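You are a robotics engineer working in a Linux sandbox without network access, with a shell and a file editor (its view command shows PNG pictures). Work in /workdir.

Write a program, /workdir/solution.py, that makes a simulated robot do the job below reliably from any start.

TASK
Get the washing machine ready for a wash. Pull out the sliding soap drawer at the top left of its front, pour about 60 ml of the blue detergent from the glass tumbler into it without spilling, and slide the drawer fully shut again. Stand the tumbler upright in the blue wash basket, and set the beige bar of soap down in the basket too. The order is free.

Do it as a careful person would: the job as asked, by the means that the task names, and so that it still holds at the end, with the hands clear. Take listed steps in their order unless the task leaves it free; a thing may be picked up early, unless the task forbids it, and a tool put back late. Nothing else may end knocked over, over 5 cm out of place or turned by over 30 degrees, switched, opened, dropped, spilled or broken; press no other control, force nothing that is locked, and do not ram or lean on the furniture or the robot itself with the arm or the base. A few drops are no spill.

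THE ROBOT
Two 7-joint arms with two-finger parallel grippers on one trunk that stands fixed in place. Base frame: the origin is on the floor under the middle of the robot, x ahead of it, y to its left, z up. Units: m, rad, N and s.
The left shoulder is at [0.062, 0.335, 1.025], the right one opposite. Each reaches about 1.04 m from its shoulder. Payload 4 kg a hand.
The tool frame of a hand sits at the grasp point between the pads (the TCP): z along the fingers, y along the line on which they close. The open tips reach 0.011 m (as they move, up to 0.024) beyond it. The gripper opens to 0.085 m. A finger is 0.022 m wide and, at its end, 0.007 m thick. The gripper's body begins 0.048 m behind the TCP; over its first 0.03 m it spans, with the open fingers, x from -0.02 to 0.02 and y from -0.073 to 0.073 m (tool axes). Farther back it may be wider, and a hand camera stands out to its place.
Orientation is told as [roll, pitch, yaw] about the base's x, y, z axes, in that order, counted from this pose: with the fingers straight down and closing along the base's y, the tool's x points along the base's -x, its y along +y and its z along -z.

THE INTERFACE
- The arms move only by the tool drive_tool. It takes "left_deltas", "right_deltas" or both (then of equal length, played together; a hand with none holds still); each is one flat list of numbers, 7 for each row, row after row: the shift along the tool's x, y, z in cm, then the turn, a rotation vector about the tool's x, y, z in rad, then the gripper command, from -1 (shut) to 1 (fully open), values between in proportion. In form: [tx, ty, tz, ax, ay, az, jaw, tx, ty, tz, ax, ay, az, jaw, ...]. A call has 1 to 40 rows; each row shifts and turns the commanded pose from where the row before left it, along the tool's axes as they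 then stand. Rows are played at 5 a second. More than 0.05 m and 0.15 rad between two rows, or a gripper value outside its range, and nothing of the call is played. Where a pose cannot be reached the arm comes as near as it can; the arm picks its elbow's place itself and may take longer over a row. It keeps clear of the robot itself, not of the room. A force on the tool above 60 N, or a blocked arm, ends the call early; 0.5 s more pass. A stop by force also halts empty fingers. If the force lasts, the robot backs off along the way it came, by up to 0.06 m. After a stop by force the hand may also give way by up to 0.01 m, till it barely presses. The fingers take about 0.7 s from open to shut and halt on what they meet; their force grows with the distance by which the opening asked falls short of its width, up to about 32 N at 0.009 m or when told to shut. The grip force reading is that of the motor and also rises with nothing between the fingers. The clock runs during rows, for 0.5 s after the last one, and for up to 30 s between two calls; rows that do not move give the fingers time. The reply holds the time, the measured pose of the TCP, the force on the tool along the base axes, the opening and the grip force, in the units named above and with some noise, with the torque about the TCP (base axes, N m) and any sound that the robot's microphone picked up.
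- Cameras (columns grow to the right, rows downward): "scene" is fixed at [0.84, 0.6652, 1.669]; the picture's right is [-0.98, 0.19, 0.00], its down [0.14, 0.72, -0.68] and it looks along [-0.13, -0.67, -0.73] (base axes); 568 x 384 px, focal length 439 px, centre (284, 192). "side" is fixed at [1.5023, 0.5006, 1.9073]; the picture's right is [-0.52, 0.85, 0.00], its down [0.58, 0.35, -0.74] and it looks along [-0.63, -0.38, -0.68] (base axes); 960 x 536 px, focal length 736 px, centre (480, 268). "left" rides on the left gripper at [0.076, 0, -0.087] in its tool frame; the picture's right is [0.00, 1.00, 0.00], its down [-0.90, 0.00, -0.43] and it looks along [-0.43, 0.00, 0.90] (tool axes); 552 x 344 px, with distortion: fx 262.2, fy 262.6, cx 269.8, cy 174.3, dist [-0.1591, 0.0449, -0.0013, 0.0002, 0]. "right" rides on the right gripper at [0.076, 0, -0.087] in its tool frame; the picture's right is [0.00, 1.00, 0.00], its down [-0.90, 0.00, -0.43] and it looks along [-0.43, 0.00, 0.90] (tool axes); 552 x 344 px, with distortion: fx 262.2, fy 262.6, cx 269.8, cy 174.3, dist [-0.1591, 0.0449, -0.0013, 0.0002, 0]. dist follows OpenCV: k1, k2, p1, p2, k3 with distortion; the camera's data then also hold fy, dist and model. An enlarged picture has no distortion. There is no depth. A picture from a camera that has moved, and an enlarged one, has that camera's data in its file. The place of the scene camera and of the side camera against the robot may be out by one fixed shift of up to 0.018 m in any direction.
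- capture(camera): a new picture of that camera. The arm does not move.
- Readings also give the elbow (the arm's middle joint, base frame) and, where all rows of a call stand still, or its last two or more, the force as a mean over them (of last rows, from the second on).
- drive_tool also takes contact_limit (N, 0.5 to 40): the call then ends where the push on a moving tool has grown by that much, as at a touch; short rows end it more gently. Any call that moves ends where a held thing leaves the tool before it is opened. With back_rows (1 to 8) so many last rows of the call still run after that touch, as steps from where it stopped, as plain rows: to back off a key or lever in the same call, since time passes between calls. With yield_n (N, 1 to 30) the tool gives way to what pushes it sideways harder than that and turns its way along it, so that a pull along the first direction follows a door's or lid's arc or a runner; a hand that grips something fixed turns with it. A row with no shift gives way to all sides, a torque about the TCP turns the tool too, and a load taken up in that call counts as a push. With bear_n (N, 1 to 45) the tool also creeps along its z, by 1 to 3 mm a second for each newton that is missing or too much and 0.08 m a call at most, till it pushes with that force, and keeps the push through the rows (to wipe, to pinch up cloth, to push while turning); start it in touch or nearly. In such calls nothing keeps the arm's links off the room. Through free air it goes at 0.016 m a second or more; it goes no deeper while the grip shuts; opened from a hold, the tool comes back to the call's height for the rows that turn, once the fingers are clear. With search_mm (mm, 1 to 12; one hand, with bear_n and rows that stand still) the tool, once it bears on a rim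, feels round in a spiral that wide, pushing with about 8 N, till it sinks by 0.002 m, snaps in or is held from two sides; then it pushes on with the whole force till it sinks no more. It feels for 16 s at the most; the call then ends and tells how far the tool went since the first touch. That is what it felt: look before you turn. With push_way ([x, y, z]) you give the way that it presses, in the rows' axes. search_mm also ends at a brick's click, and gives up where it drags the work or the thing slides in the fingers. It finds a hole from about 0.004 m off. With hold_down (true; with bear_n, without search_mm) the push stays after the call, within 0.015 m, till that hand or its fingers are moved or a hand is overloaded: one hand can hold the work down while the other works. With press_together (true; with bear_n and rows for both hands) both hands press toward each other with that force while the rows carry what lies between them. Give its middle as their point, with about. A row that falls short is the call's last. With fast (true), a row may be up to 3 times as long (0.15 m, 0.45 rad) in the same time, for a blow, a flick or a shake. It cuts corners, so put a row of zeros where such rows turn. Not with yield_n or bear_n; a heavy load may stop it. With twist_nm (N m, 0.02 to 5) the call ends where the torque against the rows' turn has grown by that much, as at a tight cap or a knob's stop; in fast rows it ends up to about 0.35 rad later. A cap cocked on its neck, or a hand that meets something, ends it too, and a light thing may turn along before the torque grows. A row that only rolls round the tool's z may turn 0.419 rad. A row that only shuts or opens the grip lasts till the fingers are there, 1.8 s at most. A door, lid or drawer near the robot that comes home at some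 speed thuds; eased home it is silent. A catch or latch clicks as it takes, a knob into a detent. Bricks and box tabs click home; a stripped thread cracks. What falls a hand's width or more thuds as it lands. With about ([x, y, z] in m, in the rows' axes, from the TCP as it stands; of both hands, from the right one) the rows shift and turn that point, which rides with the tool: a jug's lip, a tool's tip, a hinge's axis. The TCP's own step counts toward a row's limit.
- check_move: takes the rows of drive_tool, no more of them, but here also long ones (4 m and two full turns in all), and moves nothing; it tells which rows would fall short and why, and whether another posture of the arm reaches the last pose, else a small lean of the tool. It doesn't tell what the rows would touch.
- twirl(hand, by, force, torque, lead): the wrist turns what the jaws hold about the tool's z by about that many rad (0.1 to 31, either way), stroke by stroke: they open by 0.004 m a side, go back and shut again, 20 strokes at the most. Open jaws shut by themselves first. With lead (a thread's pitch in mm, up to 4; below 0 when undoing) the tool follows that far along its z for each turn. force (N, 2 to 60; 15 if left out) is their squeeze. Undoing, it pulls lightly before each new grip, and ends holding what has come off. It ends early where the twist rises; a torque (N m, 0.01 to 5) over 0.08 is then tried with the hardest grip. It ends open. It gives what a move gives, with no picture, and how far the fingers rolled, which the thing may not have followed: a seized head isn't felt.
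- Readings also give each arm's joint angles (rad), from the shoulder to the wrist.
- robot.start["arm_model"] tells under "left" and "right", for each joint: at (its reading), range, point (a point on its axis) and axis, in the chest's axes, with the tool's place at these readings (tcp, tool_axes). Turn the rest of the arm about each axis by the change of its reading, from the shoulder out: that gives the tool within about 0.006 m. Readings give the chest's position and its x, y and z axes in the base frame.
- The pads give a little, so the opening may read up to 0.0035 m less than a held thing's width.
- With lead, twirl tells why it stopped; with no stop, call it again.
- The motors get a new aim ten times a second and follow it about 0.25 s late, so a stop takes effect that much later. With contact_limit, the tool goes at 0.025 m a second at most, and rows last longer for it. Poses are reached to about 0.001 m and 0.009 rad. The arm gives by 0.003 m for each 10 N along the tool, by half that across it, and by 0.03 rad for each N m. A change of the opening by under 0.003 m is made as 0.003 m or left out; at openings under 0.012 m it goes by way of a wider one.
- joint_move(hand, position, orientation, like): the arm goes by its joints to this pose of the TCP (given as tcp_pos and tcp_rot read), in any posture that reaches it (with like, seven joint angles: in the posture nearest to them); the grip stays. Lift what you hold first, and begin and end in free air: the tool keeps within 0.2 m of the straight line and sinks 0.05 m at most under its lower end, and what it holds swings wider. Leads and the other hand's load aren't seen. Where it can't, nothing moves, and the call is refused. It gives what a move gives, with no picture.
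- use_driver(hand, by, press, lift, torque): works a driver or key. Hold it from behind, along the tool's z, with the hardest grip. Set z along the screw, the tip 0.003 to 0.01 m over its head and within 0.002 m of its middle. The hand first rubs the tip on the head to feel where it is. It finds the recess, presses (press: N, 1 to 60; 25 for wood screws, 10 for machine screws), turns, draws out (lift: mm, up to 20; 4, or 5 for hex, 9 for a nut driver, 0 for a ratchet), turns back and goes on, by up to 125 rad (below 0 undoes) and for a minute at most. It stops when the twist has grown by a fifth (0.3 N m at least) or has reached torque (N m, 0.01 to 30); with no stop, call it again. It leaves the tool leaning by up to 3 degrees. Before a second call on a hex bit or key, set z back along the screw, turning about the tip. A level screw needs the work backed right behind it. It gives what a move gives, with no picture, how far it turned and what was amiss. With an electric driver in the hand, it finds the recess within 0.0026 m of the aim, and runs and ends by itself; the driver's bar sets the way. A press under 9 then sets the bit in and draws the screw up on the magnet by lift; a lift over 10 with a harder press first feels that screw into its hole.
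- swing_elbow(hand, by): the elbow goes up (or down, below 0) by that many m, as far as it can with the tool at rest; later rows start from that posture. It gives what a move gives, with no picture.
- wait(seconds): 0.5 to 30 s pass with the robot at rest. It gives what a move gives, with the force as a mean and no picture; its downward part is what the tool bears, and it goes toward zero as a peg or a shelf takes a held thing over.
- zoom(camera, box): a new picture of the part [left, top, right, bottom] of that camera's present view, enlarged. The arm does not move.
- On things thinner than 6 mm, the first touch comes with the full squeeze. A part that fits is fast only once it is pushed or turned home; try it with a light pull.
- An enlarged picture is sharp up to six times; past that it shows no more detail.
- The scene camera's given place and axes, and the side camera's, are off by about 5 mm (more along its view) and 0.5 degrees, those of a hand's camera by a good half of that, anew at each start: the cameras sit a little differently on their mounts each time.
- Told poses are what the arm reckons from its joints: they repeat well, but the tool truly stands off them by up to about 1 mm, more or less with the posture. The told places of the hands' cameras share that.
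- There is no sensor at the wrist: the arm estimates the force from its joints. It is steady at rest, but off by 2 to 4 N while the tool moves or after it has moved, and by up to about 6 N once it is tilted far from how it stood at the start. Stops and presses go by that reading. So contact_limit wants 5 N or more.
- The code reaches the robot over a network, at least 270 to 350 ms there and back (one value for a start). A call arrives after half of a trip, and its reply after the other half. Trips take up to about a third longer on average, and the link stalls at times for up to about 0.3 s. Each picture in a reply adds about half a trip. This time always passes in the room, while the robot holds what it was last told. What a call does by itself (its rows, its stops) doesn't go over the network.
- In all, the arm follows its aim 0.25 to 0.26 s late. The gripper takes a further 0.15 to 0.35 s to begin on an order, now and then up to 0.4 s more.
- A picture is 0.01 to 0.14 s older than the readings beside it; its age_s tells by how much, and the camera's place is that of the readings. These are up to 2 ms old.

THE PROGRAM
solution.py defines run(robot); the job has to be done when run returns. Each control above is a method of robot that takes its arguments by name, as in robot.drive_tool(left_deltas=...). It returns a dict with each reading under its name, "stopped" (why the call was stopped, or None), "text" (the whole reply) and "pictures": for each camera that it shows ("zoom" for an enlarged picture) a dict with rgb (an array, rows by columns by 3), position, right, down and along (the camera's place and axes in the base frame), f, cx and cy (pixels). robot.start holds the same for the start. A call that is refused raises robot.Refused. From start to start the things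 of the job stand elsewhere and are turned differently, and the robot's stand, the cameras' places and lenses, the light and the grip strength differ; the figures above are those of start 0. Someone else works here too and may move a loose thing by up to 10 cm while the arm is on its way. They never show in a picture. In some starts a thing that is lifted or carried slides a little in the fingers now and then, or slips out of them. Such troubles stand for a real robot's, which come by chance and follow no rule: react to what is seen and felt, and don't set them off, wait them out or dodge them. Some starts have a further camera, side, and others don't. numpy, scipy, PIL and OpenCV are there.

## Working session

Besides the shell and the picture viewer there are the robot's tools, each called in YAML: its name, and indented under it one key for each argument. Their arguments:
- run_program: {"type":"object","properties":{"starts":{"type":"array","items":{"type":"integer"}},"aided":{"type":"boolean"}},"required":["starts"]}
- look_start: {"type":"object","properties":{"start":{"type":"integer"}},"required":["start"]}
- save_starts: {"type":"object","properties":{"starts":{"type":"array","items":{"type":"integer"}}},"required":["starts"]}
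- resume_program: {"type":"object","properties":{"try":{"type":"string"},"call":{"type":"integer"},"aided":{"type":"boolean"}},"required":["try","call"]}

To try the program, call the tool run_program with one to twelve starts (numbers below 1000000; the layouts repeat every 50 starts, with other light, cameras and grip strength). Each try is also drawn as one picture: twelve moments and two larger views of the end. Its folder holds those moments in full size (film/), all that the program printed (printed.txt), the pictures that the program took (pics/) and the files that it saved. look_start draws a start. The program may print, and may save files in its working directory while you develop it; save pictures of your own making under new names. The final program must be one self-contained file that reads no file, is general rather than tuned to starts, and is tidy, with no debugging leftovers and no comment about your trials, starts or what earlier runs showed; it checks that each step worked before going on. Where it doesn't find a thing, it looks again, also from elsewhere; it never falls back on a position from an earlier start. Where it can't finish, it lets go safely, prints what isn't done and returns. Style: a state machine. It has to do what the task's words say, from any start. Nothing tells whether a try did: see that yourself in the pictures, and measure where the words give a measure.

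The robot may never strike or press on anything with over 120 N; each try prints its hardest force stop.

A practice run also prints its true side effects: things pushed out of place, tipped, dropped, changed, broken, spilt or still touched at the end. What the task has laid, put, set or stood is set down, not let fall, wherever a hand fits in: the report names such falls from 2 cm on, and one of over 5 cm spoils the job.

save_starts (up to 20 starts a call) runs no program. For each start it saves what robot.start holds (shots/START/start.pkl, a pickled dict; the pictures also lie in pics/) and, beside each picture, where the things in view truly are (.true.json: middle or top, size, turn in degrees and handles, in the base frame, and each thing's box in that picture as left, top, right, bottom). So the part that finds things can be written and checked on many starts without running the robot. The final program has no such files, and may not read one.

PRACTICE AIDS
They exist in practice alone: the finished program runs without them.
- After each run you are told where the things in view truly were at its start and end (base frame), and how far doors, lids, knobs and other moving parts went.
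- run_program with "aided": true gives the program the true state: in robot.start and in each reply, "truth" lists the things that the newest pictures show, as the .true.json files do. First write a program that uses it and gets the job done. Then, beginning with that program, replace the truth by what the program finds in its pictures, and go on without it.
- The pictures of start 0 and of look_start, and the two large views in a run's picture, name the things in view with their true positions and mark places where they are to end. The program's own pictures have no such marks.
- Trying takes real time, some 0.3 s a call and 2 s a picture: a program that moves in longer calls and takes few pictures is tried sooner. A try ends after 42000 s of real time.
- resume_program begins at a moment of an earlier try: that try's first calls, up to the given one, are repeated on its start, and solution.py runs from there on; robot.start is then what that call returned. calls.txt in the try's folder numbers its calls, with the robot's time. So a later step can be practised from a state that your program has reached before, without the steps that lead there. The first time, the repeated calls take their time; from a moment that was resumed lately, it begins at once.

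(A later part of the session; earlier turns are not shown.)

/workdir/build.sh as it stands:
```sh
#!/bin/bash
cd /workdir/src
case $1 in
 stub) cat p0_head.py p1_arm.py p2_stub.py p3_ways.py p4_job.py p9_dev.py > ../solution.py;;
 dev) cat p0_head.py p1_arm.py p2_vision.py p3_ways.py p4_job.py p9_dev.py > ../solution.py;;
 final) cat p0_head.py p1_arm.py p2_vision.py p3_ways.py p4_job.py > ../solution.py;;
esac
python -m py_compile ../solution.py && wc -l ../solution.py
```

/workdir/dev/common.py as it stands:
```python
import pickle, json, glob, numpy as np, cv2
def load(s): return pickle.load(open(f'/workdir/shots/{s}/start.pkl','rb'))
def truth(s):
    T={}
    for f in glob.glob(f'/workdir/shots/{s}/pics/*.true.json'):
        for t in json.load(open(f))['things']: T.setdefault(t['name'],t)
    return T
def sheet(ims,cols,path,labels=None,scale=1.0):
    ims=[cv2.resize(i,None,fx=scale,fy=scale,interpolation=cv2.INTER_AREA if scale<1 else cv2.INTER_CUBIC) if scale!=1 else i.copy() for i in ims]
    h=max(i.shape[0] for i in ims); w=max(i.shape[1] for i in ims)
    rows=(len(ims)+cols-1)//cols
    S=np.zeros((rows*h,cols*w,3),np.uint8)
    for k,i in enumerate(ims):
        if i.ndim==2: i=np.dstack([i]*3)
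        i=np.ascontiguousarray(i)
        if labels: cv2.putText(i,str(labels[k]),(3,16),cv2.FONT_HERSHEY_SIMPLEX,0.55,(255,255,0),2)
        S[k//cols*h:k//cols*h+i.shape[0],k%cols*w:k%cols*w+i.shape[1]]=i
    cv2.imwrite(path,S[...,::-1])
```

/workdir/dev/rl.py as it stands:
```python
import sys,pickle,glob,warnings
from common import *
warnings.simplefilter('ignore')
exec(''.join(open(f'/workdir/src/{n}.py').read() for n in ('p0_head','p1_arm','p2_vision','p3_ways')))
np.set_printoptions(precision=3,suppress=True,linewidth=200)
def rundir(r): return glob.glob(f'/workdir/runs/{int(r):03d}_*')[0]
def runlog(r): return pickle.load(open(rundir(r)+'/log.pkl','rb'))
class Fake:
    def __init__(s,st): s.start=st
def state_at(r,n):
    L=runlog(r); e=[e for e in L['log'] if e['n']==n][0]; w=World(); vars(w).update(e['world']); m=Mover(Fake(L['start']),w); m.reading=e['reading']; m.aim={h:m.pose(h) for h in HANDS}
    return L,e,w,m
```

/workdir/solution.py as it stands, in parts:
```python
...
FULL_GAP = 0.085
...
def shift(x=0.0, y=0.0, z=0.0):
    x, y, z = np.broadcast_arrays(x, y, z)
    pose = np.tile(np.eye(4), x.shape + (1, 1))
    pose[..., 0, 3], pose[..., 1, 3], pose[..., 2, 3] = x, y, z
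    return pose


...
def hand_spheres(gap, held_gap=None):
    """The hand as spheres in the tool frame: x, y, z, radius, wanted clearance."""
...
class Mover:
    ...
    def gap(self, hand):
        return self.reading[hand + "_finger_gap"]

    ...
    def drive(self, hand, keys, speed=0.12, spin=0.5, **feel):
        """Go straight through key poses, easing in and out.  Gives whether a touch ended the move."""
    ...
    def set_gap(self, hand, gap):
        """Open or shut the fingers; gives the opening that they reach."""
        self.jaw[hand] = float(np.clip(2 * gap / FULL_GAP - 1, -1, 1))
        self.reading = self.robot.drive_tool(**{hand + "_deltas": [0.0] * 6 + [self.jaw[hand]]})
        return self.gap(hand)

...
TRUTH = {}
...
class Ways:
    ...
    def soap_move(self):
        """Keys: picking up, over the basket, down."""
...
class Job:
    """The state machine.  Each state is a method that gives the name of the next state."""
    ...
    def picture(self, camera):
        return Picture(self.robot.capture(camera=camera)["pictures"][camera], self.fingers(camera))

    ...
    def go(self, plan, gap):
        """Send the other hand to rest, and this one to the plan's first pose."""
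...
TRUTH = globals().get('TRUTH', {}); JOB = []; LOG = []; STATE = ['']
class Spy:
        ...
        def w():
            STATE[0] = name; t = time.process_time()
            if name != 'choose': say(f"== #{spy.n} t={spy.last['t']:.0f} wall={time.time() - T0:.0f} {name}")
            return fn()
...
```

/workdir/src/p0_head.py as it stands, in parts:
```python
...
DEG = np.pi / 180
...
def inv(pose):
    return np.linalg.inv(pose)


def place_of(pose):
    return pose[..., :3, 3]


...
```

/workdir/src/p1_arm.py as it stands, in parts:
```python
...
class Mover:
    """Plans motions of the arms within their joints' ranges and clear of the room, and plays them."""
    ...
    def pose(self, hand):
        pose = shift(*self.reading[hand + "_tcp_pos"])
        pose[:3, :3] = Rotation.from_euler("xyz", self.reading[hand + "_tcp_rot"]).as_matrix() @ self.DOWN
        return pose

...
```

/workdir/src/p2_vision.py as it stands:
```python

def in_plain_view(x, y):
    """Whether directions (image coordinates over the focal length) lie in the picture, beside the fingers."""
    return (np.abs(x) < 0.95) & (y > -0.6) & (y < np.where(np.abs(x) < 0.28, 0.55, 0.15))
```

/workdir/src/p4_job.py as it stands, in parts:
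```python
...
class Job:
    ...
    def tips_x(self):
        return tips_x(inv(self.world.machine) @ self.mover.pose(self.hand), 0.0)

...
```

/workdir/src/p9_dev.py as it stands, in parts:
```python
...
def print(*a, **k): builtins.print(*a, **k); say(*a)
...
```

run_program:
  starts: [1,7,31,48]
  aided: true

```text
start 1: the program ran to its end; ended at 489 s after 209 calls; force stops 0; side effects: soap broken; picture: runs/012_start1/film.png
truly, at the start (base frame, m): washing machine soap drawer middle [0.647, 0.136, 0.77], slid to 0.0 (shut 0.0, open 0.2); detergent tumbler middle [0.693, 0.14, 0.895], turned -20.0 degrees; wash basket middle [0.975, 0.104, 0.905], turned -101.0 degrees; laundry soap middle [0.667, -0.218, 0.87], turned 103.0 degrees; washing machine program dial middle [0.556, -0.045, 0.776], turned to -0.0 degrees (shut 0.0, open 315.0)
truly, at the end (base frame, m): washing machine soap drawer middle [0.647, 0.136, 0.77], slid to 0.0 (shut 0.0, open 0.2); detergent tumbler middle [1.025, 0.14, 0.899], turned 34.0 degrees; wash basket middle [0.975, 0.104, 0.905], turned -101.0 degrees; laundry soap middle [0.672, -0.219, 0.87], turned 103.0 degrees
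truly, parts that move: washing machine soap drawer slides from 0 (shut) to 200 (open) mm: 0 at the start, 0 to 170.4 on the way, 0 at the end; washing machine program dial turns from 0 (shut) to 315 (open) degrees: -0 at the start, -0 to -0 on the way, -0 at the end; washing machine power button slides from 0 (shut) to 2 (open) mm: -0 at the start, -0 to -0 on the way, -0 at the end; washing machine start button slides from 0 (shut) to 2 (open) mm: -0 at the start, -0 to -0 on the way, -0 at the end; washing machine door turns from 0 (shut) to 130 (open) degrees: 0 at the start, 0 to 0 on the way, 0 at the end; tap spout turns from 0 (shut) to 60 (open) degrees: 0 at the start, 0 to 0 on the way, 0 at the end; cold tap turns from 0 (shut) to 85 (open) degrees: 0 at the start, 0 to 0 on the way, 0 at the end
take_soap: the fingers missed the soap
take_soap: the fingers missed the soap
take_soap: the fingers missed the soap
take_soap: the fingers missed the soap
take_soap: the fingers missed the soap
121 ml in the tumbler, 0 ml poured
57 ml in the tumbler, 64 ml poured
shut_drawer: the finger tips did not meet the handle
shut_drawer: the finger tips did not meet the handle
shut_drawer: the finger tips did not meet the handle
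shut_drawer: the finger tips did not meet the handle
shut_drawer: the finger tips did not meet the handle
Not done: the soap is not in the basket
Not done: the drawer is not shut
== end #209 t=489 wall=1672

start 7: the program ran to its end; ended at 424 s after 185 calls; force stops 0; side effects: soap broken; picture: runs/012_start7/film.png
truly, at the start (base frame, m): washing machine soap drawer middle [0.685, -0.497, 0.77], slid to 0.0 (shut 0.0, open 0.2); detergent tumbler middle [0.661, -0.556, 0.895], turned 55.0 degrees; wash basket middle [0.622, -0.821, 0.905], turned 0.0 degrees; laundry soap middle [0.337, -0.47, 0.87], turned -90.0 degrees; washing machine power button middle [0.35, -0.414, 0.76], slid to -0.0 (shut 0.0, open 0.002)
truly, at the end (base frame, m): washing machine soap drawer middle [0.685, -0.497, 0.77], slid to 0.0 (shut 0.0, open 0.2); detergent tumbler middle [0.579, -0.877, 0.899], turned 34.0 degrees; wash basket middle [0.622, -0.821, 0.905], turned 0.0 degrees; laundry soap middle [0.339, -0.467, 0.87], turned -90.0 degrees; pepper roaster lid middle [-0.24, -0.696, 0.938], turned to -0.0 degrees (shut 0.0, open 100.0); red pepper middle [0.048, -0.566, 0.815], turned 180.0 degrees; pepper roaster dial middle [-0.24, -0.562, 0.838], turned to 0.0 degrees (shut 0.0, open 180.0); pepper roaster middle [-0.24, -0.728, 0.861], turned 180.0 degrees
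truly, parts that move: washing machine soap drawer slides from 0 (shut) to 200 (open) mm: 0 at the start, 0 to 169.9 on the way, 0 at the end; washing machine power button slides from 0 (shut) to 2 (open) mm: -0 at the start, -0 to -0 on the way, -0 at the end; washing machine program dial turns from 0 (shut) to 315 (open) degrees: -0 at the start, -0 to -0 on the way, -0 at the end; pepper roaster lid turns from 0 (shut) to 100 (open) degrees: -0 at the start, -0 to -0 on the way, -0 at the end; pepper roaster dial turns from 0 (shut) to 180 (open) degrees: 0 at the start, 0 to 0 on the way, 0 at the end; washing machine door turns from 0 (shut) to 130 (open) degrees: 0 at the start, 0 to 0 on the way, 0 at the end; boiler tap turns from 0 (shut) to 90 (open) degrees: 0 at the start, 0 to 0 on the way, 0 at the end
take_soap: the fingers missed the soap
take_soap: the fingers missed the soap
take_soap: the fingers missed the soap
take_soap: the fingers missed the soap
take_soap: the fingers missed the soap
121 ml in the tumbler, 0 ml poured
57 ml in the tumbler, 64 ml poured
Not done: the soap is not in the basket
== end #185 t=424 wall=1407

start 31: the program ran to its end; ended at 277 s after 106 calls; force stops 0; side effects: soap broken; picture: runs/012_start31/film.png
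truly, at the start (base frame, m): washing machine soap drawer middle [0.497, 0.686, 0.77], slid to 0.0 (shut 0.0, open 0.2); detergent tumbler middle [0.528, 0.687, 0.895], turned 143.0 degrees; wash basket middle [0.766, 0.501, 0.905], turned 96.0 degrees; laundry soap middle [0.464, 0.322, 0.87], turned 122.0 degrees; red pepper middle [0.566, 0.048, 0.815], turned -90.0 degrees; washing machine program dial middle [0.406, 0.505, 0.776], turned to -0.0 degrees (shut 0.0, open 315.0); washing machine power button middle [0.414, 0.35, 0.76], slid to -0.0 (shut 0.0, open 0.002); pepper roaster dial middle [0.562, -0.24, 0.838], turned to 0.0 degrees (shut 0.0, open 180.0); washing machine start button middle [0.414, 0.245, 0.76], slid to -0.0 (shut 0.0, open 0.002)
truly, at the end (base frame, m): washing machine soap drawer middle [0.497, 0.686, 0.77], slid to -0.0 (shut 0.0, open 0.2); detergent tumbler middle [0.809, 0.447, 0.899], turned 142.0 degrees; wash basket middle [0.766, 0.501, 0.905], turned 96.0 degrees; laundry soap middle [0.749, 0.53, 0.874], turned -100.0 degrees; pepper roaster dial middle [0.562, -0.24, 0.838], turned to 0.0 degrees (shut 0.0, open 180.0); pepper roaster lid middle [0.696, -0.24, 0.938], turned to -0.0 degrees (shut 0.0, open 100.0); washing machine program dial middle [0.406, 0.505, 0.776], turned to -0.0 degrees (shut 0.0, open 315.0)
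truly, parts that move: washing machine soap drawer slides from 0 (shut) to 200 (open) mm: 0 at the start, 0 to 148.8 on the way, -0 at the end; washing machine program dial turns from 0 (shut) to 315 (open) degrees: -0 at the start, -0 to -0 on the way, -0 at the end; washing machine power button slides from 0 (shut) to 2 (open) mm: -0 at the start, -0 to -0 on the way, -0 at the end; pepper roaster dial turns from 0 (shut) to 180 (open) degrees: 0 at the start, 0 to 0 on the way, 0 at the end; washing machine start button slides from 0 (shut) to 2 (open) mm: -0 at the start, -0 to -0 on the way, -0 at the end; pepper roaster lid turns from 0 (shut) to 100 (open) degrees: -0 at the start, -0 to -0 on the way, -0 at the end; washing machine door turns from 0 (shut) to 130 (open) degrees: 0 at the start, 0 to 0 on the way, 0 at the end; boiler tap turns from 0 (shut) to 90 (open) degrees: 0 at the start, 0 to 0 on the way, 0 at the end
121 ml in the tumbler, 0 ml poured
57 ml in the tumbler, 64 ml poured
== end #106 t=277 wall=1074

start 48: the program ran to its end; ended at 372 s after 175 calls; force stops 0; side effects: soap broken; picture: runs/012_start48/film.png
truly, at the start (base frame, m): washing machine soap drawer middle [0.836, 0.133, 0.77], slid to 0.0 (shut 0.0, open 0.2); detergent tumbler middle [0.877, 0.113, 0.895], turned -135.0 degrees; wash basket middle [1.006, -0.117, 0.905], turned 73.0 degrees; laundry soap middle [0.612, -0.127, 0.87], turned 30.0 degrees; washing machine start button middle [0.466, -0.119, 0.76], slid to -0.0 (shut 0.0, open 0.002); red pepper middle [0.434, -0.366, 0.815], turned -135.0 degrees
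truly, at the end (base frame, m): washing machine soap drawer middle [0.836, 0.133, 0.77], slid to -0.0 (shut 0.0, open 0.2); detergent tumbler middle [1.023, -0.155, 0.899], turned -165.0 degrees; wash basket middle [1.005, -0.117, 0.905], turned 73.0 degrees; laundry soap middle [0.616, -0.128, 0.87], turned 30.0 degrees; pepper roaster lid middle [0.323, -0.662, 0.938], turned to -0.0 degrees (shut 0.0, open 100.0); pepper roaster dial middle [0.228, -0.567, 0.838], turned to 0.0 degrees (shut 0.0, open 180.0); pepper roaster middle [0.345, -0.684, 0.861], turned -135.0 degrees; red pepper middle [0.434, -0.366, 0.815], turned -135.0 degrees
truly, parts that move: washing machine soap drawer slides from 0 (shut) to 200 (open) mm: 0 at the start, 0 to 169.7 on the way, -0 at the end; washing machine start button slides from 0 (shut) to 2 (open) mm: -0 at the start, -0 to -0 on the way, -0 at the end; pepper roaster lid turns from 0 (shut) to 100 (open) degrees: -0 at the start, -0 to -0 on the way, -0 at the end; pepper roaster dial turns from 0 (shut) to 180 (open) degrees: 0 at the start, 0 to 0 on the way, 0 at the end; washing machine program dial turns from 0 (shut) to 315 (open) degrees: -0 at the start, -0 to -0 on the way, -0 at the end; washing machine power button slides from 0 (shut) to 2 (open) mm: -0 at the start, -0 to -0 on the way, -0 at the end; washing machine door turns from 0 (shut) to 130 (open) degrees: 0 at the start, 0 to 0 on the way, 0 at the end; boiler tap turns from 0 (shut) to 90 (open) degrees: 0 at the start, 0 to 0 on the way, 0 at the end
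take_soap: the fingers missed the soap
take_soap: the fingers missed the soap
take_soap: the fingers missed the soap
take_soap: the fingers missed the soap
take_soap: the fingers missed the soap
121 ml in the tumbler, 0 ml poured
57 ml in the tumbler, 64 ml poured
Not done: the soap is not in the basket
== end #175 t=372 wall=1397
```

```bash
cd /workdir/dev; sed -i "s|def rundir(r): return glob.glob(f'/workdir/runs/{int(r):03d}_\*')\[0\]|def rundir(r): return glob.glob(f'/workdir/runs/{int(r):03d}_*')[0] if isinstance(r,int) else glob.glob('/workdir/runs/%03d_start%s'%(int(r.split('_')[0]),r.split('_')[1]))[0]|" rl.py; cat > t1.py <<'E'
from rl import *
for r in ('11_2','12_1','12_7','12_31','12_48'):
    L=runlog(r)['log']; print(r); k=0
    for x in L:
        if x['state'] in('take_soap','stow') and x['call']=='drive_tool' and k<6:
            h=x['hand']; R=x['reading']; jaw=x['kw'][h+'_deltas'][6]
            if jaw<0.9:
                k+=1; print('  ',x['n'],round(jaw,2),len(x['kw'][h+'_deltas'])//7,R[h+'_finger_gap'],R[h+'_gripper_force'],R[h+'_contact_force'],R[h+'_tcp_pos'][2],[l for l in x['text'].split('\n') if 'sound' in l or 'hear' in l])
L=runlog('12_1')['log']
print([x['text'] for x in L if x['state']=='take_soap' and x['call']=='drive_tool' and x['kw']['left_deltas'][6]<0][0][-600:])
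E
python t1.py; grep -A8 shut_drawer ../runs/012_start1/detail.txt | head -30
```

```text
11_2
   24 -1.0 1 0.048 28.8 [-0.7, 1.7, 2.5] 0.8806 []
   25 -1.0 4 0.048 28.7 [0.8, 1.4, -2.1] 0.8947 []
   26 -1.0 10 0.048 29.2 [-0.8, 1.2, -3.9] 1.0151 []
   27 -1.0 20 0.048 29.2 [0.8, -0.5, -2.4] 1.0143 []
   29 -1.0 10 0.048 29.2 [-1.5, -0.4, -1.2] 0.8989 []
   30 -1.0 14 0.048 29.5 [-2.2, -0.7, 4.0] 0.8841 []
12_1
   22 -1.0 1 0.0432 30.7 [-0.8, 1.1, 4.0] 0.8891 []
   35 -1.0 1 0.0416 33.9 [-1.0, 0.9, 0.8] 0.8886 []
   48 -1.0 1 0.0413 34.8 [-1.4, 2.0, 2.5] 0.8886 []
   61 -1.0 1 0.0408 35.9 [-0.7, 0.9, 1.9] 0.8881 []
   74 -1.0 1 0.04 35.1 [-1.6, 1.7, 1.8] 0.8883 []
   197 -1.0 22 0.0608 37.2 [0.3, 0.5, -0.6] 1.0513 []
12_7
   23 -1.0 1 0.0456 19.7 [-1.4, 2.9, 5.1] 0.8806 []
   36 -1.0 1 0.0441 20.1 [-1.0, 0.7, 1.3] 0.8799 []
   49 -1.0 1 0.0429 21.6 [2.3, 4.2, 3.0] 0.8797 []
   62 -1.0 1 0.042 22.3 [0.3, 1.4, 0.7] 0.8799 []
   75 -1.0 1 0.0417 22.9 [0.6, 2.0, -0.5] 0.8802 []
   174 -1.0 26 0.0603 21.3 [-1.4, -0.3, -1.4] 1.0568 []
12_31
   16 -1.0 1 0.0476 33.4 [0.7, 0.6, 2.8] 0.8809 []
   17 -1.0 4 0.0476 33.0 [0.7, 1.4, -1.5] 0.8951 []
   18 -1.0 10 0.0476 33.2 [0.0, -0.3, -1.6] 1.0146 []
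   19 -1.0 33 0.0476 33.1 [0.5, -0.1, -3.5] 1.0147 []
   21 -1.0 10 0.0476 33.1 [2.4, -0.4, -2.6] 0.8992 []
   22 -1.0 14 0.0476 33.2 [2.2, 0.0, 1.3] 0.8847 []
12_48
   25 -1.0 1 0.0392 32.5 [1.9, -0.2, 3.2] 0.8889 []
   38 -1.0 1 0.0372 34.4 [3.8, -0.3, 2.5] 0.8883 []
   51 -1.0 1 0.036 36.4 [2.2, 2.0, 0.6] 0.8884 []
   64 -1.0 1 0.0352 37.7 [-0.5, -1.7, 6.5] 0.8885 []
   77 -1.0 1 0.0344 39.6 [1.0, 0.0, -0.6] 0.8877 []
   163 -1.0 21 0.0584 36.6 [1.5, 0.6, -2.1] 1.0499 []
, 1.038, 0.003, 1.063, -1.152, 0.702, 1.639]
left_elbow: [0.379, 0.158, 1.2379]
right_tcp_pos: [0.2658, -0.5752, 1.2002]
right_tcp_rot: [0.005, 0.351, 2.271]
right_contact_force: [-0.3, 1.2, 0.4]
right_mean force: [-0.34, 1.16, 0.34]
right_ft_torque: [-0.22, 0.22, 0.01]
right_finger_gap: 0.0853
right_gripper_force: 0.1
right_joint angles: [-0.843, -0.229, 0.021, 1.62, 0.012, 1.401, -0.009]
right_elbow: [-0.0071, -0.2619, 1.4352]
left joints allow a turn about the tool's z of: [2.618, -4.712]
chest position: [-0.0001, -0.0, 1.0248]
chest axes: [[1.0, 0.0, 0.0], [0.0, 1.0, 0.0], [0.0, 0.0, 1.0]]
== #135 t=275 wall=656 shut_drawer
   plan right cost 0.7 hd 12 dip 30 (0.2s)
shut_drawer: the finger tips did not meet the handle
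== #140 t=299 wall=1128 recover
== #142 t=306 wall=1152 find_things
== #144 t=306 wall=1157 shut_drawer
   plan right cost 0.6 hd 12 dip 30 (0.2s)
shut_drawer: the finger tips did not meet the handle
== #149 t=327 wall=1206 recover
== #151 t=335 wall=1224 find_things
== #153 t=335 wall=1228 shut_drawer
   plan right cost 0.6 hd 12 dip 30 (0.2s)
shut_drawer: the finger tips did not meet the handle
== #158 t=355 wall=1280 recover
== #160 t=363 wall=1299 find_things
== #162 t=363 wall=1304 shut_drawer
   plan right cost 0.6 hd 12 dip 30 (0.2s)
shut_drawer: the finger tips did not meet the handle
== #167 t=383 wall=1358 recover
== #169 t=391 wall=1379 find_things
== #171 t=391 wall=1383 shut_drawer
   plan right cost 0.6 hd 12 dip 30 (0.2s)
shut_drawer: the finger tips did not meet the handle
== #176 t=412 wall=1438 recover
== #178 t=420 wall=1459 find_things
== #180 t=420 wall=1463 take_glass
   plan left cost 2.4 hd -45 dip 32 (0.2s)
== #196 t=454 wall=1560 stow
   plan left cost 3.7 hd -10 dip 32 (0.1s)
== #204 t=476 wall=1648 finish
```

View /workdir/runs/012_start1/film.png

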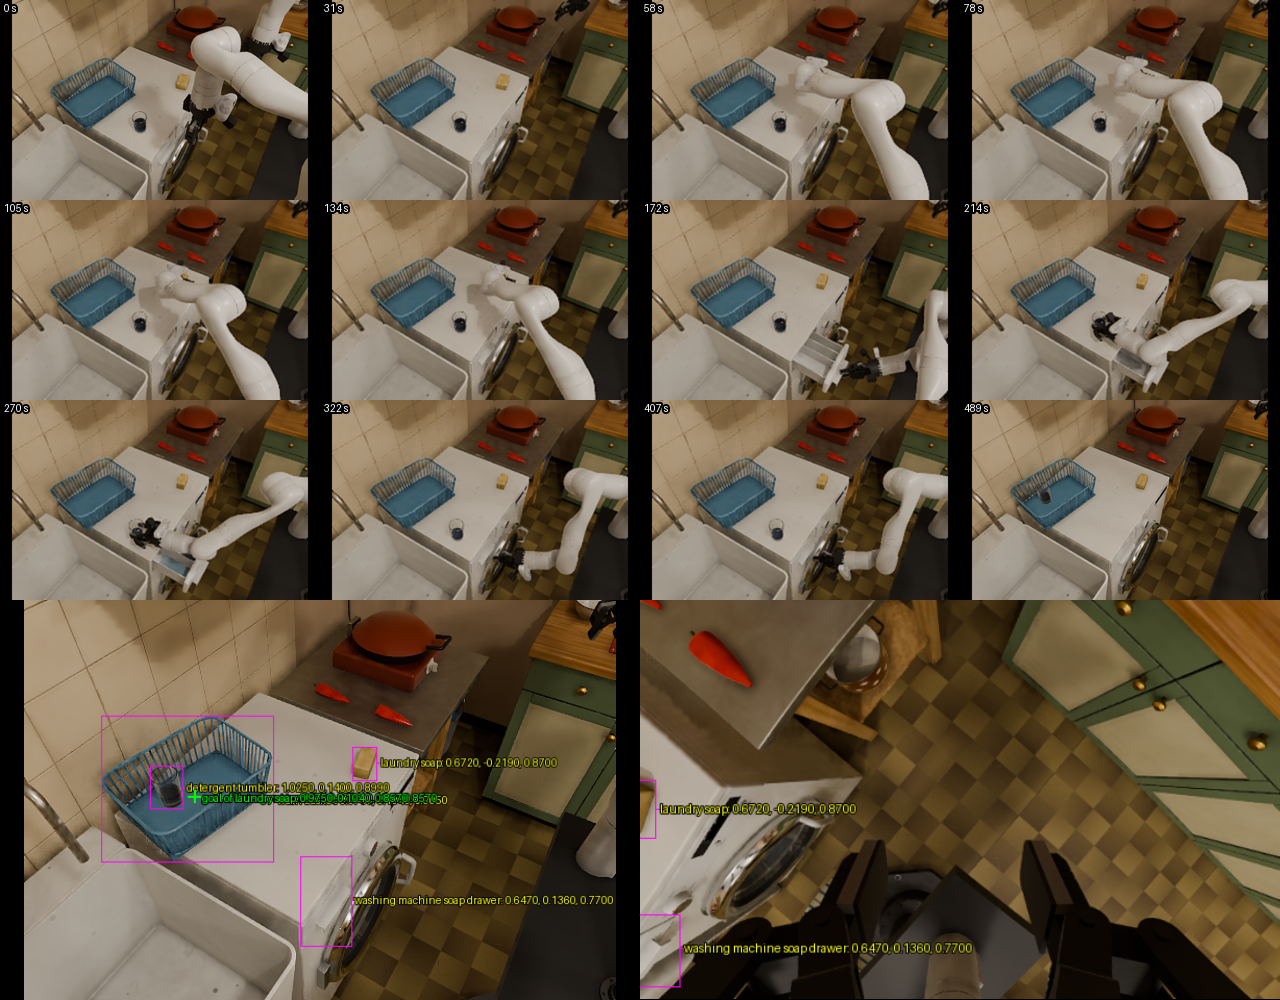

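```bash
cd /workdir/dev; cat > t1.py <<'E'
from rl import *
for r,st in (('12_1','shut_drawer'),('12_1','open_drawer'),('12_31','open_drawer'),('12_31','shut_drawer'),('12_7','open_drawer'),('12_7','shut_drawer')):
    L=runlog(r); print(r,st); k=0
    for x in L['log']:
        if x['state']==st and x['call']=='drive_tool' and k<9:
            k+=1; h=x['hand']; R=x['reading']; m=Mover(Fake(L['start']),None); m.reading=R; P=inv(x['world']['machine'])@m.pose(h)
            if P[2,3]<.8: print('  ',x['n'],round(x['wall']),x['kw'].get('contact_limit'),R[h+'_finger_gap'],R[h+'_gripper_force'],R[h+'_contact_force'],place_of(P),'tips %.4f'%tips_x(P,R[h+'_finger_gap']),'dip %.1f'%(-np.arcsin(P[2,2])/DEG),(R['stopped'] or '')[:20],[l for l in x['text'].split('\n') if 'sound' in l or 'hear' in l])
L=runlog('12_31')['log']
print([(b['n'],b['call'][:4],round(b['reading']['t']-a['reading']['t']),round(b['wall']-a['wall'])) for a,b in zip(L,L[1:]) if b['wall']-a['wall']>12])
E
python t1.py
```

```text
12_1 shut_drawer
   138 687 None 0.0 28.4 [-0.8, 2.4, -2.2] [-0.216 -0.003  0.761] tips -0.1901 dip 30.1  []
   139 958 18 0.0 27.7 [-4.1, 2.4, -2.2] [-0.042 -0.002  0.761] tips -0.0164 dip 30.2  []
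   140 1128 18 0.0 28.1 [-15.3, -3.2, 1.0] [-0.024 -0.002  0.76 ] tips 0.0022 dip 30.6  ['heard: click']
   147 1173 None 0.0 30.8 [-0.3, 2.6, -2.0] [-0.216 -0.003  0.761] tips -0.1899 dip 29.9  []
   148 1192 18 0.0 30.2 [-2.5, 1.9, -0.9] [-0.043 -0.002  0.76 ] tips -0.0167 dip 29.9  []
   149 1206 18 0.0 31.1 [-18.2, -2.9, 1.3] [-0.024 -0.002  0.761] tips 0.0023 dip 30.5  []
12_1 open_drawer
   83 214 None 0.0 20.3 [0.1, 1.8, 1.8] [-0.059 -0.008  0.757] tips -0.0322 dip 16.0  []
   84 217 6 0.0 20.2 [0.5, 1.7, 0.6] [-0.042 -0.008  0.757] tips -0.0149 dip 16.1  []
   85 223 6 0.0 20.2 [-1.8, 1.4, 0.1] [-0.026 -0.007  0.758] tips 0.0007 dip 16.1 stopped in row 14 (l []
   86 227 None 0.0 20.6 [1.8, 0.7, 0.7] [-0.059 -0.008  0.758] tips -0.0326 dip 16.1  []
   87 231 None 0.0551 0.1 [0.3, 1.1, 0.6] [-0.059 -0.008  0.757] tips -0.0297 dip 16.1  []
   88 235 10 0.0551 0.1 [-1.2, 0.1, 1.1] [-0.009 -0.008  0.757] tips 0.0201 dip 16.1  []
   89 238 None 0.0289 37.8 [-1.4, 0.0, 4.0] [-0.009 -0.008  0.758] tips 0.0198 dip 15.2  []
   90 250 None 0.0289 38.0 [3.4, -1.1, 4.9] [-0.179 -0.008  0.758] tips -0.1500 dip 14.8  []
12_31 open_drawer
   32 128 None 0.0 30.9 [1.8, -0.4, -1.1] [-0.054 -0.     0.753] tips -0.0296 dip -0.0  []
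   33 132 6 0.0 30.5 [2.6, -0.1, -2.3] [-0.039  0.     0.753] tips -0.0154 dip 0.1  []
   34 137 6 0.0 28.2 [1.5, -0.5, -1.3] [-0.024  0.     0.754] tips 0.0001 dip 0.1 stopped in row 13 (l []
   35 140 None 0.0 30.8 [3.0, 0.1, -0.9] [-0.053  0.001  0.753] tips -0.0293 dip 0.1  []
   36 142 None 0.0547 0.0 [3.0, 0.1, -0.9] [-0.053  0.     0.753] tips -0.0330 dip 0.1  []
   37 145 10 0.0547 0.0 [1.0, 0.0, -0.8] [-0.003 -0.     0.754] tips 0.0167 dip -0.0  []
   38 148 None 0.0235 37.2 [0.4, -0.3, 1.7] [-0.004 -0.     0.755] tips 0.0197 dip -0.3  []
   39 155 None 0.0235 37.5 [1.1, -1.7, 2.2] [-0.153 -0.     0.755] tips -0.1288 dip -0.7  []
12_31 shut_drawer
   81 518 None 0.0 28.9 [1.8, -1.0, 0.2] [-0.197  0.003  0.757] tips -0.1698 dip 15.0  []
   82 714 18 0.0 29.8 [0.0, -1.3, 0.0] [-0.042  0.002  0.757] tips -0.0150 dip 15.1  []
   83 876 18 0.0 28.9 [-1.4, -1.3, 0.4] [-0.025  0.002  0.758] tips 0.0013 dip 15.3 stopped in row 19 (l ['heard: click']
12_7 open_drawer
   92 260 None 0.0 19.6 [2.6, -3.0, 0.8] [-0.055 -0.008  0.754] tips -0.0290 dip -0.2  []
   93 263 6 0.0 19.9 [3.1, -4.0, 0.9] [-0.041 -0.008  0.754] tips -0.0146 dip -0.1  []
   94 270 6 0.0 14.4 [2.3, -3.6, 0.1] [-0.025 -0.008  0.753] tips 0.0005 dip -0.1 stopped in row 15 (l []
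   95 273 None 0.0 19.0 [3.0, -3.8, 1.0] [-0.055 -0.008  0.754] tips -0.0295 dip -0.1  []
   96 275 None 0.0552 0.1 [3.1, -3.2, 1.7] [-0.055 -0.009  0.754] tips -0.0325 dip 0.2  []
   97 279 10 0.0552 0.0 [3.3, -2.8, -0.1] [-0.005 -0.008  0.754] tips 0.0175 dip 0.2  []
   98 283 None 0.024 24.0 [3.0, -2.5, 2.4] [-0.005 -0.008  0.755] tips 0.0207 dip 0.1  []
   99 294 None 0.024 23.5 [0.0, -5.1, 4.6] [-0.175 -0.008  0.754] tips -0.1491 dip -0.0  []
12_7 shut_drawer
   152 793 None 0.0 19.4 [2.7, -3.7, 1.1] [-0.216 -0.006  0.754] tips -0.1899 dip -0.2  []
   153 1053 18 0.0 13.8 [2.8, -1.1, 2.9] [-0.041 -0.004  0.754] tips -0.0145 dip -0.2  []
   154 1162 18 0.0 14.2 [1.3, -1.4, 1.5] [-0.026 -0.003  0.753] tips 0.0001 dip -0.4 stopped in row 17 (l ['heard: click']
[(19, 'driv', 8, 15), (42, 'join', 13, 16), (64, 'driv', 4, 35), (66, 'wait', 9, 111), (67, 'driv', 4, 23), (82, 'driv', 8, 195), (83, 'driv', 5, 162), (84, 'driv', 4, 21), (85, 'join', 4, 15), (97, 'driv', 7, 32), (100, 'driv', 7, 17), (101, 'driv', 4, 13)]
```

```bash
cd /workdir; cat > dev/x1.py <<'E'

def exp_take(self):
    m=self.mover; w=self.world
    plan = m.plan(*self.ways.soap_move(), hand_spheres(FULL_GAP, .055), skip=('soap',))
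    self.go(plan, FULL_GAP); h=self.hand
    m.drive(h, plan.keys[1:3]); G=inv(w.soap)@plan.keys[2]
    print('grip',place_of(G),'dip %.0f'%(-np.arcsin(G[2,2])/DEG))
    def st(tag):
        self.picture(h); t=TRUTH['laundry soap']
        return f"{tag} gap {m.gap(h):.4f} F {m.reading[h+'_gripper_force']} z {t['centre'][2]} tilt {t['tilt']} w {t['size'][1]}"
    for g in (0.0545,0.0535,0.0525,0.0515,0.0505):
        m.set_gap(h,g); a=f"{m.gap(h):.4f} {m.reading[h+'_gripper_force']}"
        m.drive(h, shift(z=0.015)@plan.keys[2],speed=.04); m.drive(h,[shift(.03,0,.015)@plan.keys[2],shift(z=0.015)@plan.keys[2]],speed=.1); print(g,a,st('up'))
        m.drive(h, plan.keys[2],speed=.04); m.set_gap(h,0.066)
    return 'end'
Job.take_soap=exp_take
E
./build.sh stub; cat dev/x1.py >> solution.py
```

```text
1446 ../solution.py
```

run_program:
  starts: [1,7,31,48]
  aided: true

```text
start 1: the program ran to its end; ended at 124 s after 66 calls; force stops 0; side effects: none; picture: runs/013_start1/film.png
truly, at the start (base frame, m): washing machine soap drawer middle [0.647, 0.136, 0.77], slid to 0.0 (shut 0.0, open 0.2); detergent tumbler middle [0.693, 0.14, 0.895], turned -20.0 degrees; wash basket middle [0.975, 0.104, 0.905], turned -101.0 degrees; laundry soap middle [0.667, -0.218, 0.87], turned 103.0 degrees; washing machine program dial middle [0.556, -0.045, 0.776], turned to -0.0 degrees (shut 0.0, open 315.0)
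truly, at the end (base frame, m): washing machine soap drawer middle [0.647, 0.136, 0.77], slid to 0.0 (shut 0.0, open 0.2); detergent tumbler middle [0.693, 0.14, 0.895], turned -20.0 degrees; wash basket middle [0.975, 0.104, 0.905], turned -101.0 degrees; laundry soap middle [0.669, -0.217, 0.87], turned 103.0 degrees; washing machine power button middle [0.564, -0.2, 0.76], slid to -0.0 (shut 0.0, open 0.002); washing machine start button middle [0.564, -0.305, 0.76], slid to -0.0 (shut 0.0, open 0.002); washing machine program dial middle [0.556, -0.045, 0.776], turned to -0.0 degrees (shut 0.0, open 315.0); red pepper middle [0.716, -0.502, 0.815], turned -90.0 degrees; red pepper middle [0.936, -0.502, 0.815], turned -90.0 degrees
truly, parts that move: washing machine soap drawer slides from 0 (shut) to 200 (open) mm: 0 at the start, 0 to 0 on the way, 0 at the end; washing machine program dial turns from 0 (shut) to 315 (open) degrees: -0 at the start, -0 to -0 on the way, -0 at the end; washing machine power button slides from 0 (shut) to 2 (open) mm: -0 at the start, -0 to -0 on the way, -0 at the end; washing machine start button slides from 0 (shut) to 2 (open) mm: -0 at the start, -0 to -0 on the way, -0 at the end
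grip [-0.     0.     0.038] dip 38
0.0545 0.0548 1.3 up gap 0.0548 F 1.2 z 0.87 tilt 0 w 0.055
0.0535 0.0540 1.1 up gap 0.0540 F 2.8 z 0.87 tilt 0 w 0.055
   #29 t=67 drive_tool stopped: stopped in row 1 (left hand): the held thing left the tool; the commanded pose is now the measured one F=[-0.6, 1.5, 0.3]
   #30 t=68 drive_tool stopped: stopped in row 1 (left hand): the held thing left the tool; the commanded pose is now the measured one F=[-1.3, 0.9, -0.8]
take_soap: stopped in row 1 (left hand): the held thing left the tool; the commanded pose is now the measured one
grip [0.    0.    0.038] dip 38
0.0545 0.0543 0.1 up gap 0.0543 F 0.3 z 0.87 tilt 0 w 0.055
0.0535 0.0532 0.0 up gap 0.0537 F 0.2 z 0.87 tilt 0 w 0.055
0.0525 0.0529 1.6 up gap 0.0529 F 1.3 z 0.87 tilt 0 w 0.055
0.0515 0.0521 1.8 up gap 0.0521 F 2.6 z 0.87 tilt 0 w 0.055
0.0505 0.0516 3.8 up gap 0.0516 F 4.8 z 0.87 tilt 0 w 0.055
Not done: the soap is not in the basket
Not done: the dose of detergent is not in the drawer
Not done: the tumbler does not stand in the basket
== end #66 t=124 wall=275

start 7: the program ran to its end; ended at 136 s after 71 calls; force stops 0; side effects: none; picture: runs/013_start7/film.png
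truly, at the start (base frame, m): washing machine soap drawer middle [0.685, -0.497, 0.77], slid to 0.0 (shut 0.0, open 0.2); detergent tumbler middle [0.661, -0.556, 0.895], turned 55.0 degrees; wash basket middle [0.622, -0.821, 0.905], turned 0.0 degrees; laundry soap middle [0.337, -0.47, 0.87], turned -90.0 degrees; washing machine power button middle [0.35, -0.414, 0.76], slid to -0.0 (shut 0.0, open 0.002)
truly, at the end (base frame, m): washing machine soap drawer middle [0.685, -0.497, 0.77], slid to 0.0 (shut 0.0, open 0.2); detergent tumbler middle [0.661, -0.556, 0.895], turned 55.0 degrees; wash basket middle [0.622, -0.821, 0.905], turned 0.0 degrees; laundry soap middle [0.337, -0.477, 0.87], turned -90.0 degrees; washing machine power button middle [0.35, -0.414, 0.76], slid to -0.0 (shut 0.0, open 0.002); washing machine program dial middle [0.505, -0.406, 0.776], turned to -0.0 degrees (shut 0.0, open 315.0); red pepper middle [0.048, -0.566, 0.815], turned 180.0 degrees; red pepper middle [0.048, -0.786, 0.815], turned 180.0 degrees
truly, parts that move: washing machine soap drawer slides from 0 (shut) to 200 (open) mm: 0 at the start, 0 to 0 on the way, 0 at the end; washing machine power button slides from 0 (shut) to 2 (open) mm: -0 at the start, -0 to -0 on the way, -0 at the end; washing machine program dial turns from 0 (shut) to 315 (open) degrees: -0 at the start, -0 to -0 on the way, -0 at the end; pepper roaster lid turns from 0 (shut) to 100 (open) degrees: -0 at the start, -0 to -0 on the way, -0 at the end; pepper roaster dial turns from 0 (shut) to 180 (open) degrees: 0 at the start, 0 to 0 on the way, 0 at the end
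grip [0.   0.   0.03] dip 55
0.0545 0.0543 0.8 up gap 0.0543 F 0.4 z 0.87 tilt 0 w 0.055
0.0535 0.0543 1.5 up gap 0.0543 F 1.5 z 0.87 tilt 0 w 0.055
0.0525 0.0537 3.1 up gap 0.0537 F 2.5 z 0.884 tilt 4 w 0.055
   #35 t=79 drive_tool stopped: stopped in row 4 (right hand): the held thing left the tool; the commanded pose is now the measured one F=[-0.2, 3.1, 4.1]
take_soap: stopped in row 4 (right hand): the held thing left the tool; the commanded pose is now the measured one
grip [0.   0.   0.03] dip 55
0.0545 0.0549 0.8 up gap 0.0549 F 1.2 z 0.87 tilt 0 w 0.055
0.0535 0.0543 1.1 up gap 0.0543 F 1.6 z 0.87 tilt 0 w 0.055
0.0525 0.0537 2.1 up gap 0.0537 F 2.4 z 0.884 tilt 2 w 0.055
0.0515 0.0531 4.5 up gap 0.0531 F 3.1 z 0.884 tilt 0 w 0.055
0.0505 0.0528 5.4 up gap 0.0528 F 5.8 z 0.885 tilt 0 w 0.055
Not done: the soap is not in the basket
Not done: the dose of detergent is not in the drawer
Not done: the tumbler does not stand in the basket
== end #71 t=136 wall=311

start 31: the program ran to its end; ended at 100 s after 55 calls; force stops 0; side effects: none; picture: runs/013_start31/film.png
truly, at the start (base frame, m): washing machine soap drawer middle [0.497, 0.686, 0.77], slid to 0.0 (shut 0.0, open 0.2); detergent tumbler middle [0.528, 0.687, 0.895], turned 143.0 degrees; wash basket middle [0.766, 0.501, 0.905], turned 96.0 degrees; laundry soap middle [0.464, 0.322, 0.87], turned 122.0 degrees; red pepper middle [0.566, 0.048, 0.815], turned -90.0 degrees; washing machine program dial middle [0.406, 0.505, 0.776], turned to -0.0 degrees (shut 0.0, open 315.0); washing machine power button middle [0.414, 0.35, 0.76], slid to -0.0 (shut 0.0, open 0.002); pepper roaster dial middle [0.562, -0.24, 0.838], turned to 0.0 degrees (shut 0.0, open 180.0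); washing machine start button middle [0.414, 0.245, 0.76], slid to -0.0 (shut 0.0, open 0.002)
truly, at the end (base frame, m): washing machine soap drawer middle [0.497, 0.686, 0.77], slid to 0.0 (shut 0.0, open 0.2); detergent tumbler middle [0.528, 0.687, 0.895], turned 143.0 degrees; wash basket middle [0.766, 0.501, 0.905], turned 96.0 degrees; laundry soap middle [0.482, 0.244, 0.87], turned 114.0 degrees; washing machine program dial middle [0.406, 0.505, 0.776], turned to -0.0 degrees (shut 0.0, open 315.0); red pepper middle [0.566, 0.048, 0.815], turned -90.0 degrees; pepper roaster dial middle [0.562, -0.24, 0.838], turned to 0.0 degrees (shut 0.0, open 180.0); pepper roaster lid middle [0.696, -0.24, 0.938], turned to -0.0 degrees (shut 0.0, open 100.0); red pepper middle [0.786, 0.048, 0.815], turned -90.0 degrees
truly, parts that move: washing machine soap drawer slides from 0 (shut) to 200 (open) mm: 0 at the start, 0 to 0 on the way, 0 at the end; washing machine program dial turns from 0 (shut) to 315 (open) degrees: -0 at the start, -0 to -0 on the way, -0 at the end; washing machine power button slides from 0 (shut) to 2 (open) mm: -0 at the start, -0 to -0 on the way, -0 at the end; pepper roaster dial turns from 0 (shut) to 180 (open) degrees: 0 at the start, 0 to 0 on the way, 0 at the end; washing machine start button slides from 0 (shut) to 2 (open) mm: -0 at the start, -0 to -0 on the way, -0 at the end; pepper roaster lid turns from 0 (shut) to 100 (open) degrees: -0 at the start, -0 to -0 on the way, -0 at the end
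grip [0.   0.   0.03] dip 65
0.0545 0.0547 1.1 up gap 0.0547 F 1.0 z 0.87 tilt 0 w 0.055
   #19 t=45 drive_tool stopped: stopped in row 1 (left hand): the held thing left the tool; the commanded pose is now the measured one F=[0.9, -0.3, -0.5]
take_soap: stopped in row 1 (left hand): the held thing left the tool; the commanded pose is now the measured one
grip [-0.    0.    0.03] dip 65
0.0545 0.0541 0.0 up gap 0.0541 F 0.0 z 0.87 tilt 0 w 0.055
0.0535 0.0530 0.0 up gap 0.0530 F 0.0 z 0.87 tilt 0 w 0.055
0.0525 0.0530 0.1 up gap 0.0530 F 0.1 z 0.87 tilt 0 w 0.055
0.0515 0.0513 0.1 up gap 0.0513 F 0.0 z 0.87 tilt 0 w 0.055
0.0505 0.0500 0.0 up gap 0.0500 F 0.1 z 0.87 tilt 0 w 0.055
Not done: the soap is not in the basket
Not done: the dose of detergent is not in the drawer
Not done: the tumbler does not stand in the basket
== end #55 t=100 wall=194

start 48: the program ran to its end; ended at 94 s after 49 calls; force stops 0; side effects: none; picture: runs/013_start48/film.png
truly, at the start (base frame, m): washing machine soap drawer middle [0.836, 0.133, 0.77], slid to 0.0 (shut 0.0, open 0.2); detergent tumbler middle [0.877, 0.113, 0.895], turned -135.0 degrees; wash basket middle [1.006, -0.117, 0.905], turned 73.0 degrees; laundry soap middle [0.612, -0.127, 0.87], turned 30.0 degrees; washing machine start button middle [0.466, -0.119, 0.76], slid to -0.0 (shut 0.0, open 0.002); red pepper middle [0.434, -0.366, 0.815], turned -135.0 degrees
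truly, at the end (base frame, m): washing machine soap drawer middle [0.836, 0.133, 0.77], slid to 0.0 (shut 0.0, open 0.2); detergent tumbler middle [0.877, 0.113, 0.895], turned -135.0 degrees; wash basket middle [1.006, -0.117, 0.905], turned 73.0 degrees; laundry soap middle [0.614, -0.127, 0.87], turned 30.0 degrees; washing machine program dial middle [0.644, 0.07, 0.776], turned to -0.0 degrees (shut 0.0, open 315.0); red pepper middle [0.434, -0.366, 0.815], turned -135.0 degrees; red pepper middle [0.59, -0.521, 0.815], turned -135.0 degrees
truly, parts that move: washing machine soap drawer slides from 0 (shut) to 200 (open) mm: 0 at the start, 0 to 0 on the way, 0 at the end; washing machine start button slides from 0 (shut) to 2 (open) mm: -0 at the start, -0 to -0 on the way, -0 at the end; pepper roaster lid turns from 0 (shut) to 100 (open) degrees: -0 at the start, -0 to -0 on the way, -0 at the end; pepper roaster dial turns from 0 (shut) to 180 (open) degrees: 0 at the start, 0 to 0 on the way, 0 at the end; washing machine program dial turns from 0 (shut) to 315 (open) degrees: -0 at the start, -0 to -0 on the way, -0 at the end; washing machine power button slides from 0 (shut) to 2 (open) mm: -0 at the start, -0 to -0 on the way, -0 at the end
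grip [0.    0.    0.038] dip 38
0.0545 0.0544 0.6 up gap 0.0544 F 0.2 z 0.87 tilt 0 w 0.055
0.0535 0.0540 1.3 up gap 0.0540 F 1.7 z 0.87 tilt 0 w 0.055
0.0525 0.0528 5.5 up gap 0.0528 F 5.6 z 0.885 tilt 0 w 0.055
0.0515 0.0532 4.3 up gap 0.0532 F 4.5 z 0.885 tilt 0 w 0.055
0.0505 0.0528 6.3 up gap 0.0528 F 6.4 z 0.885 tilt 0 w 0.055
Not done: the soap is not in the basket
Not done: the dose of detergent is not in the drawer
Not done: the tumbler does not stand in the basket
== end #49 t=94 wall=208
```

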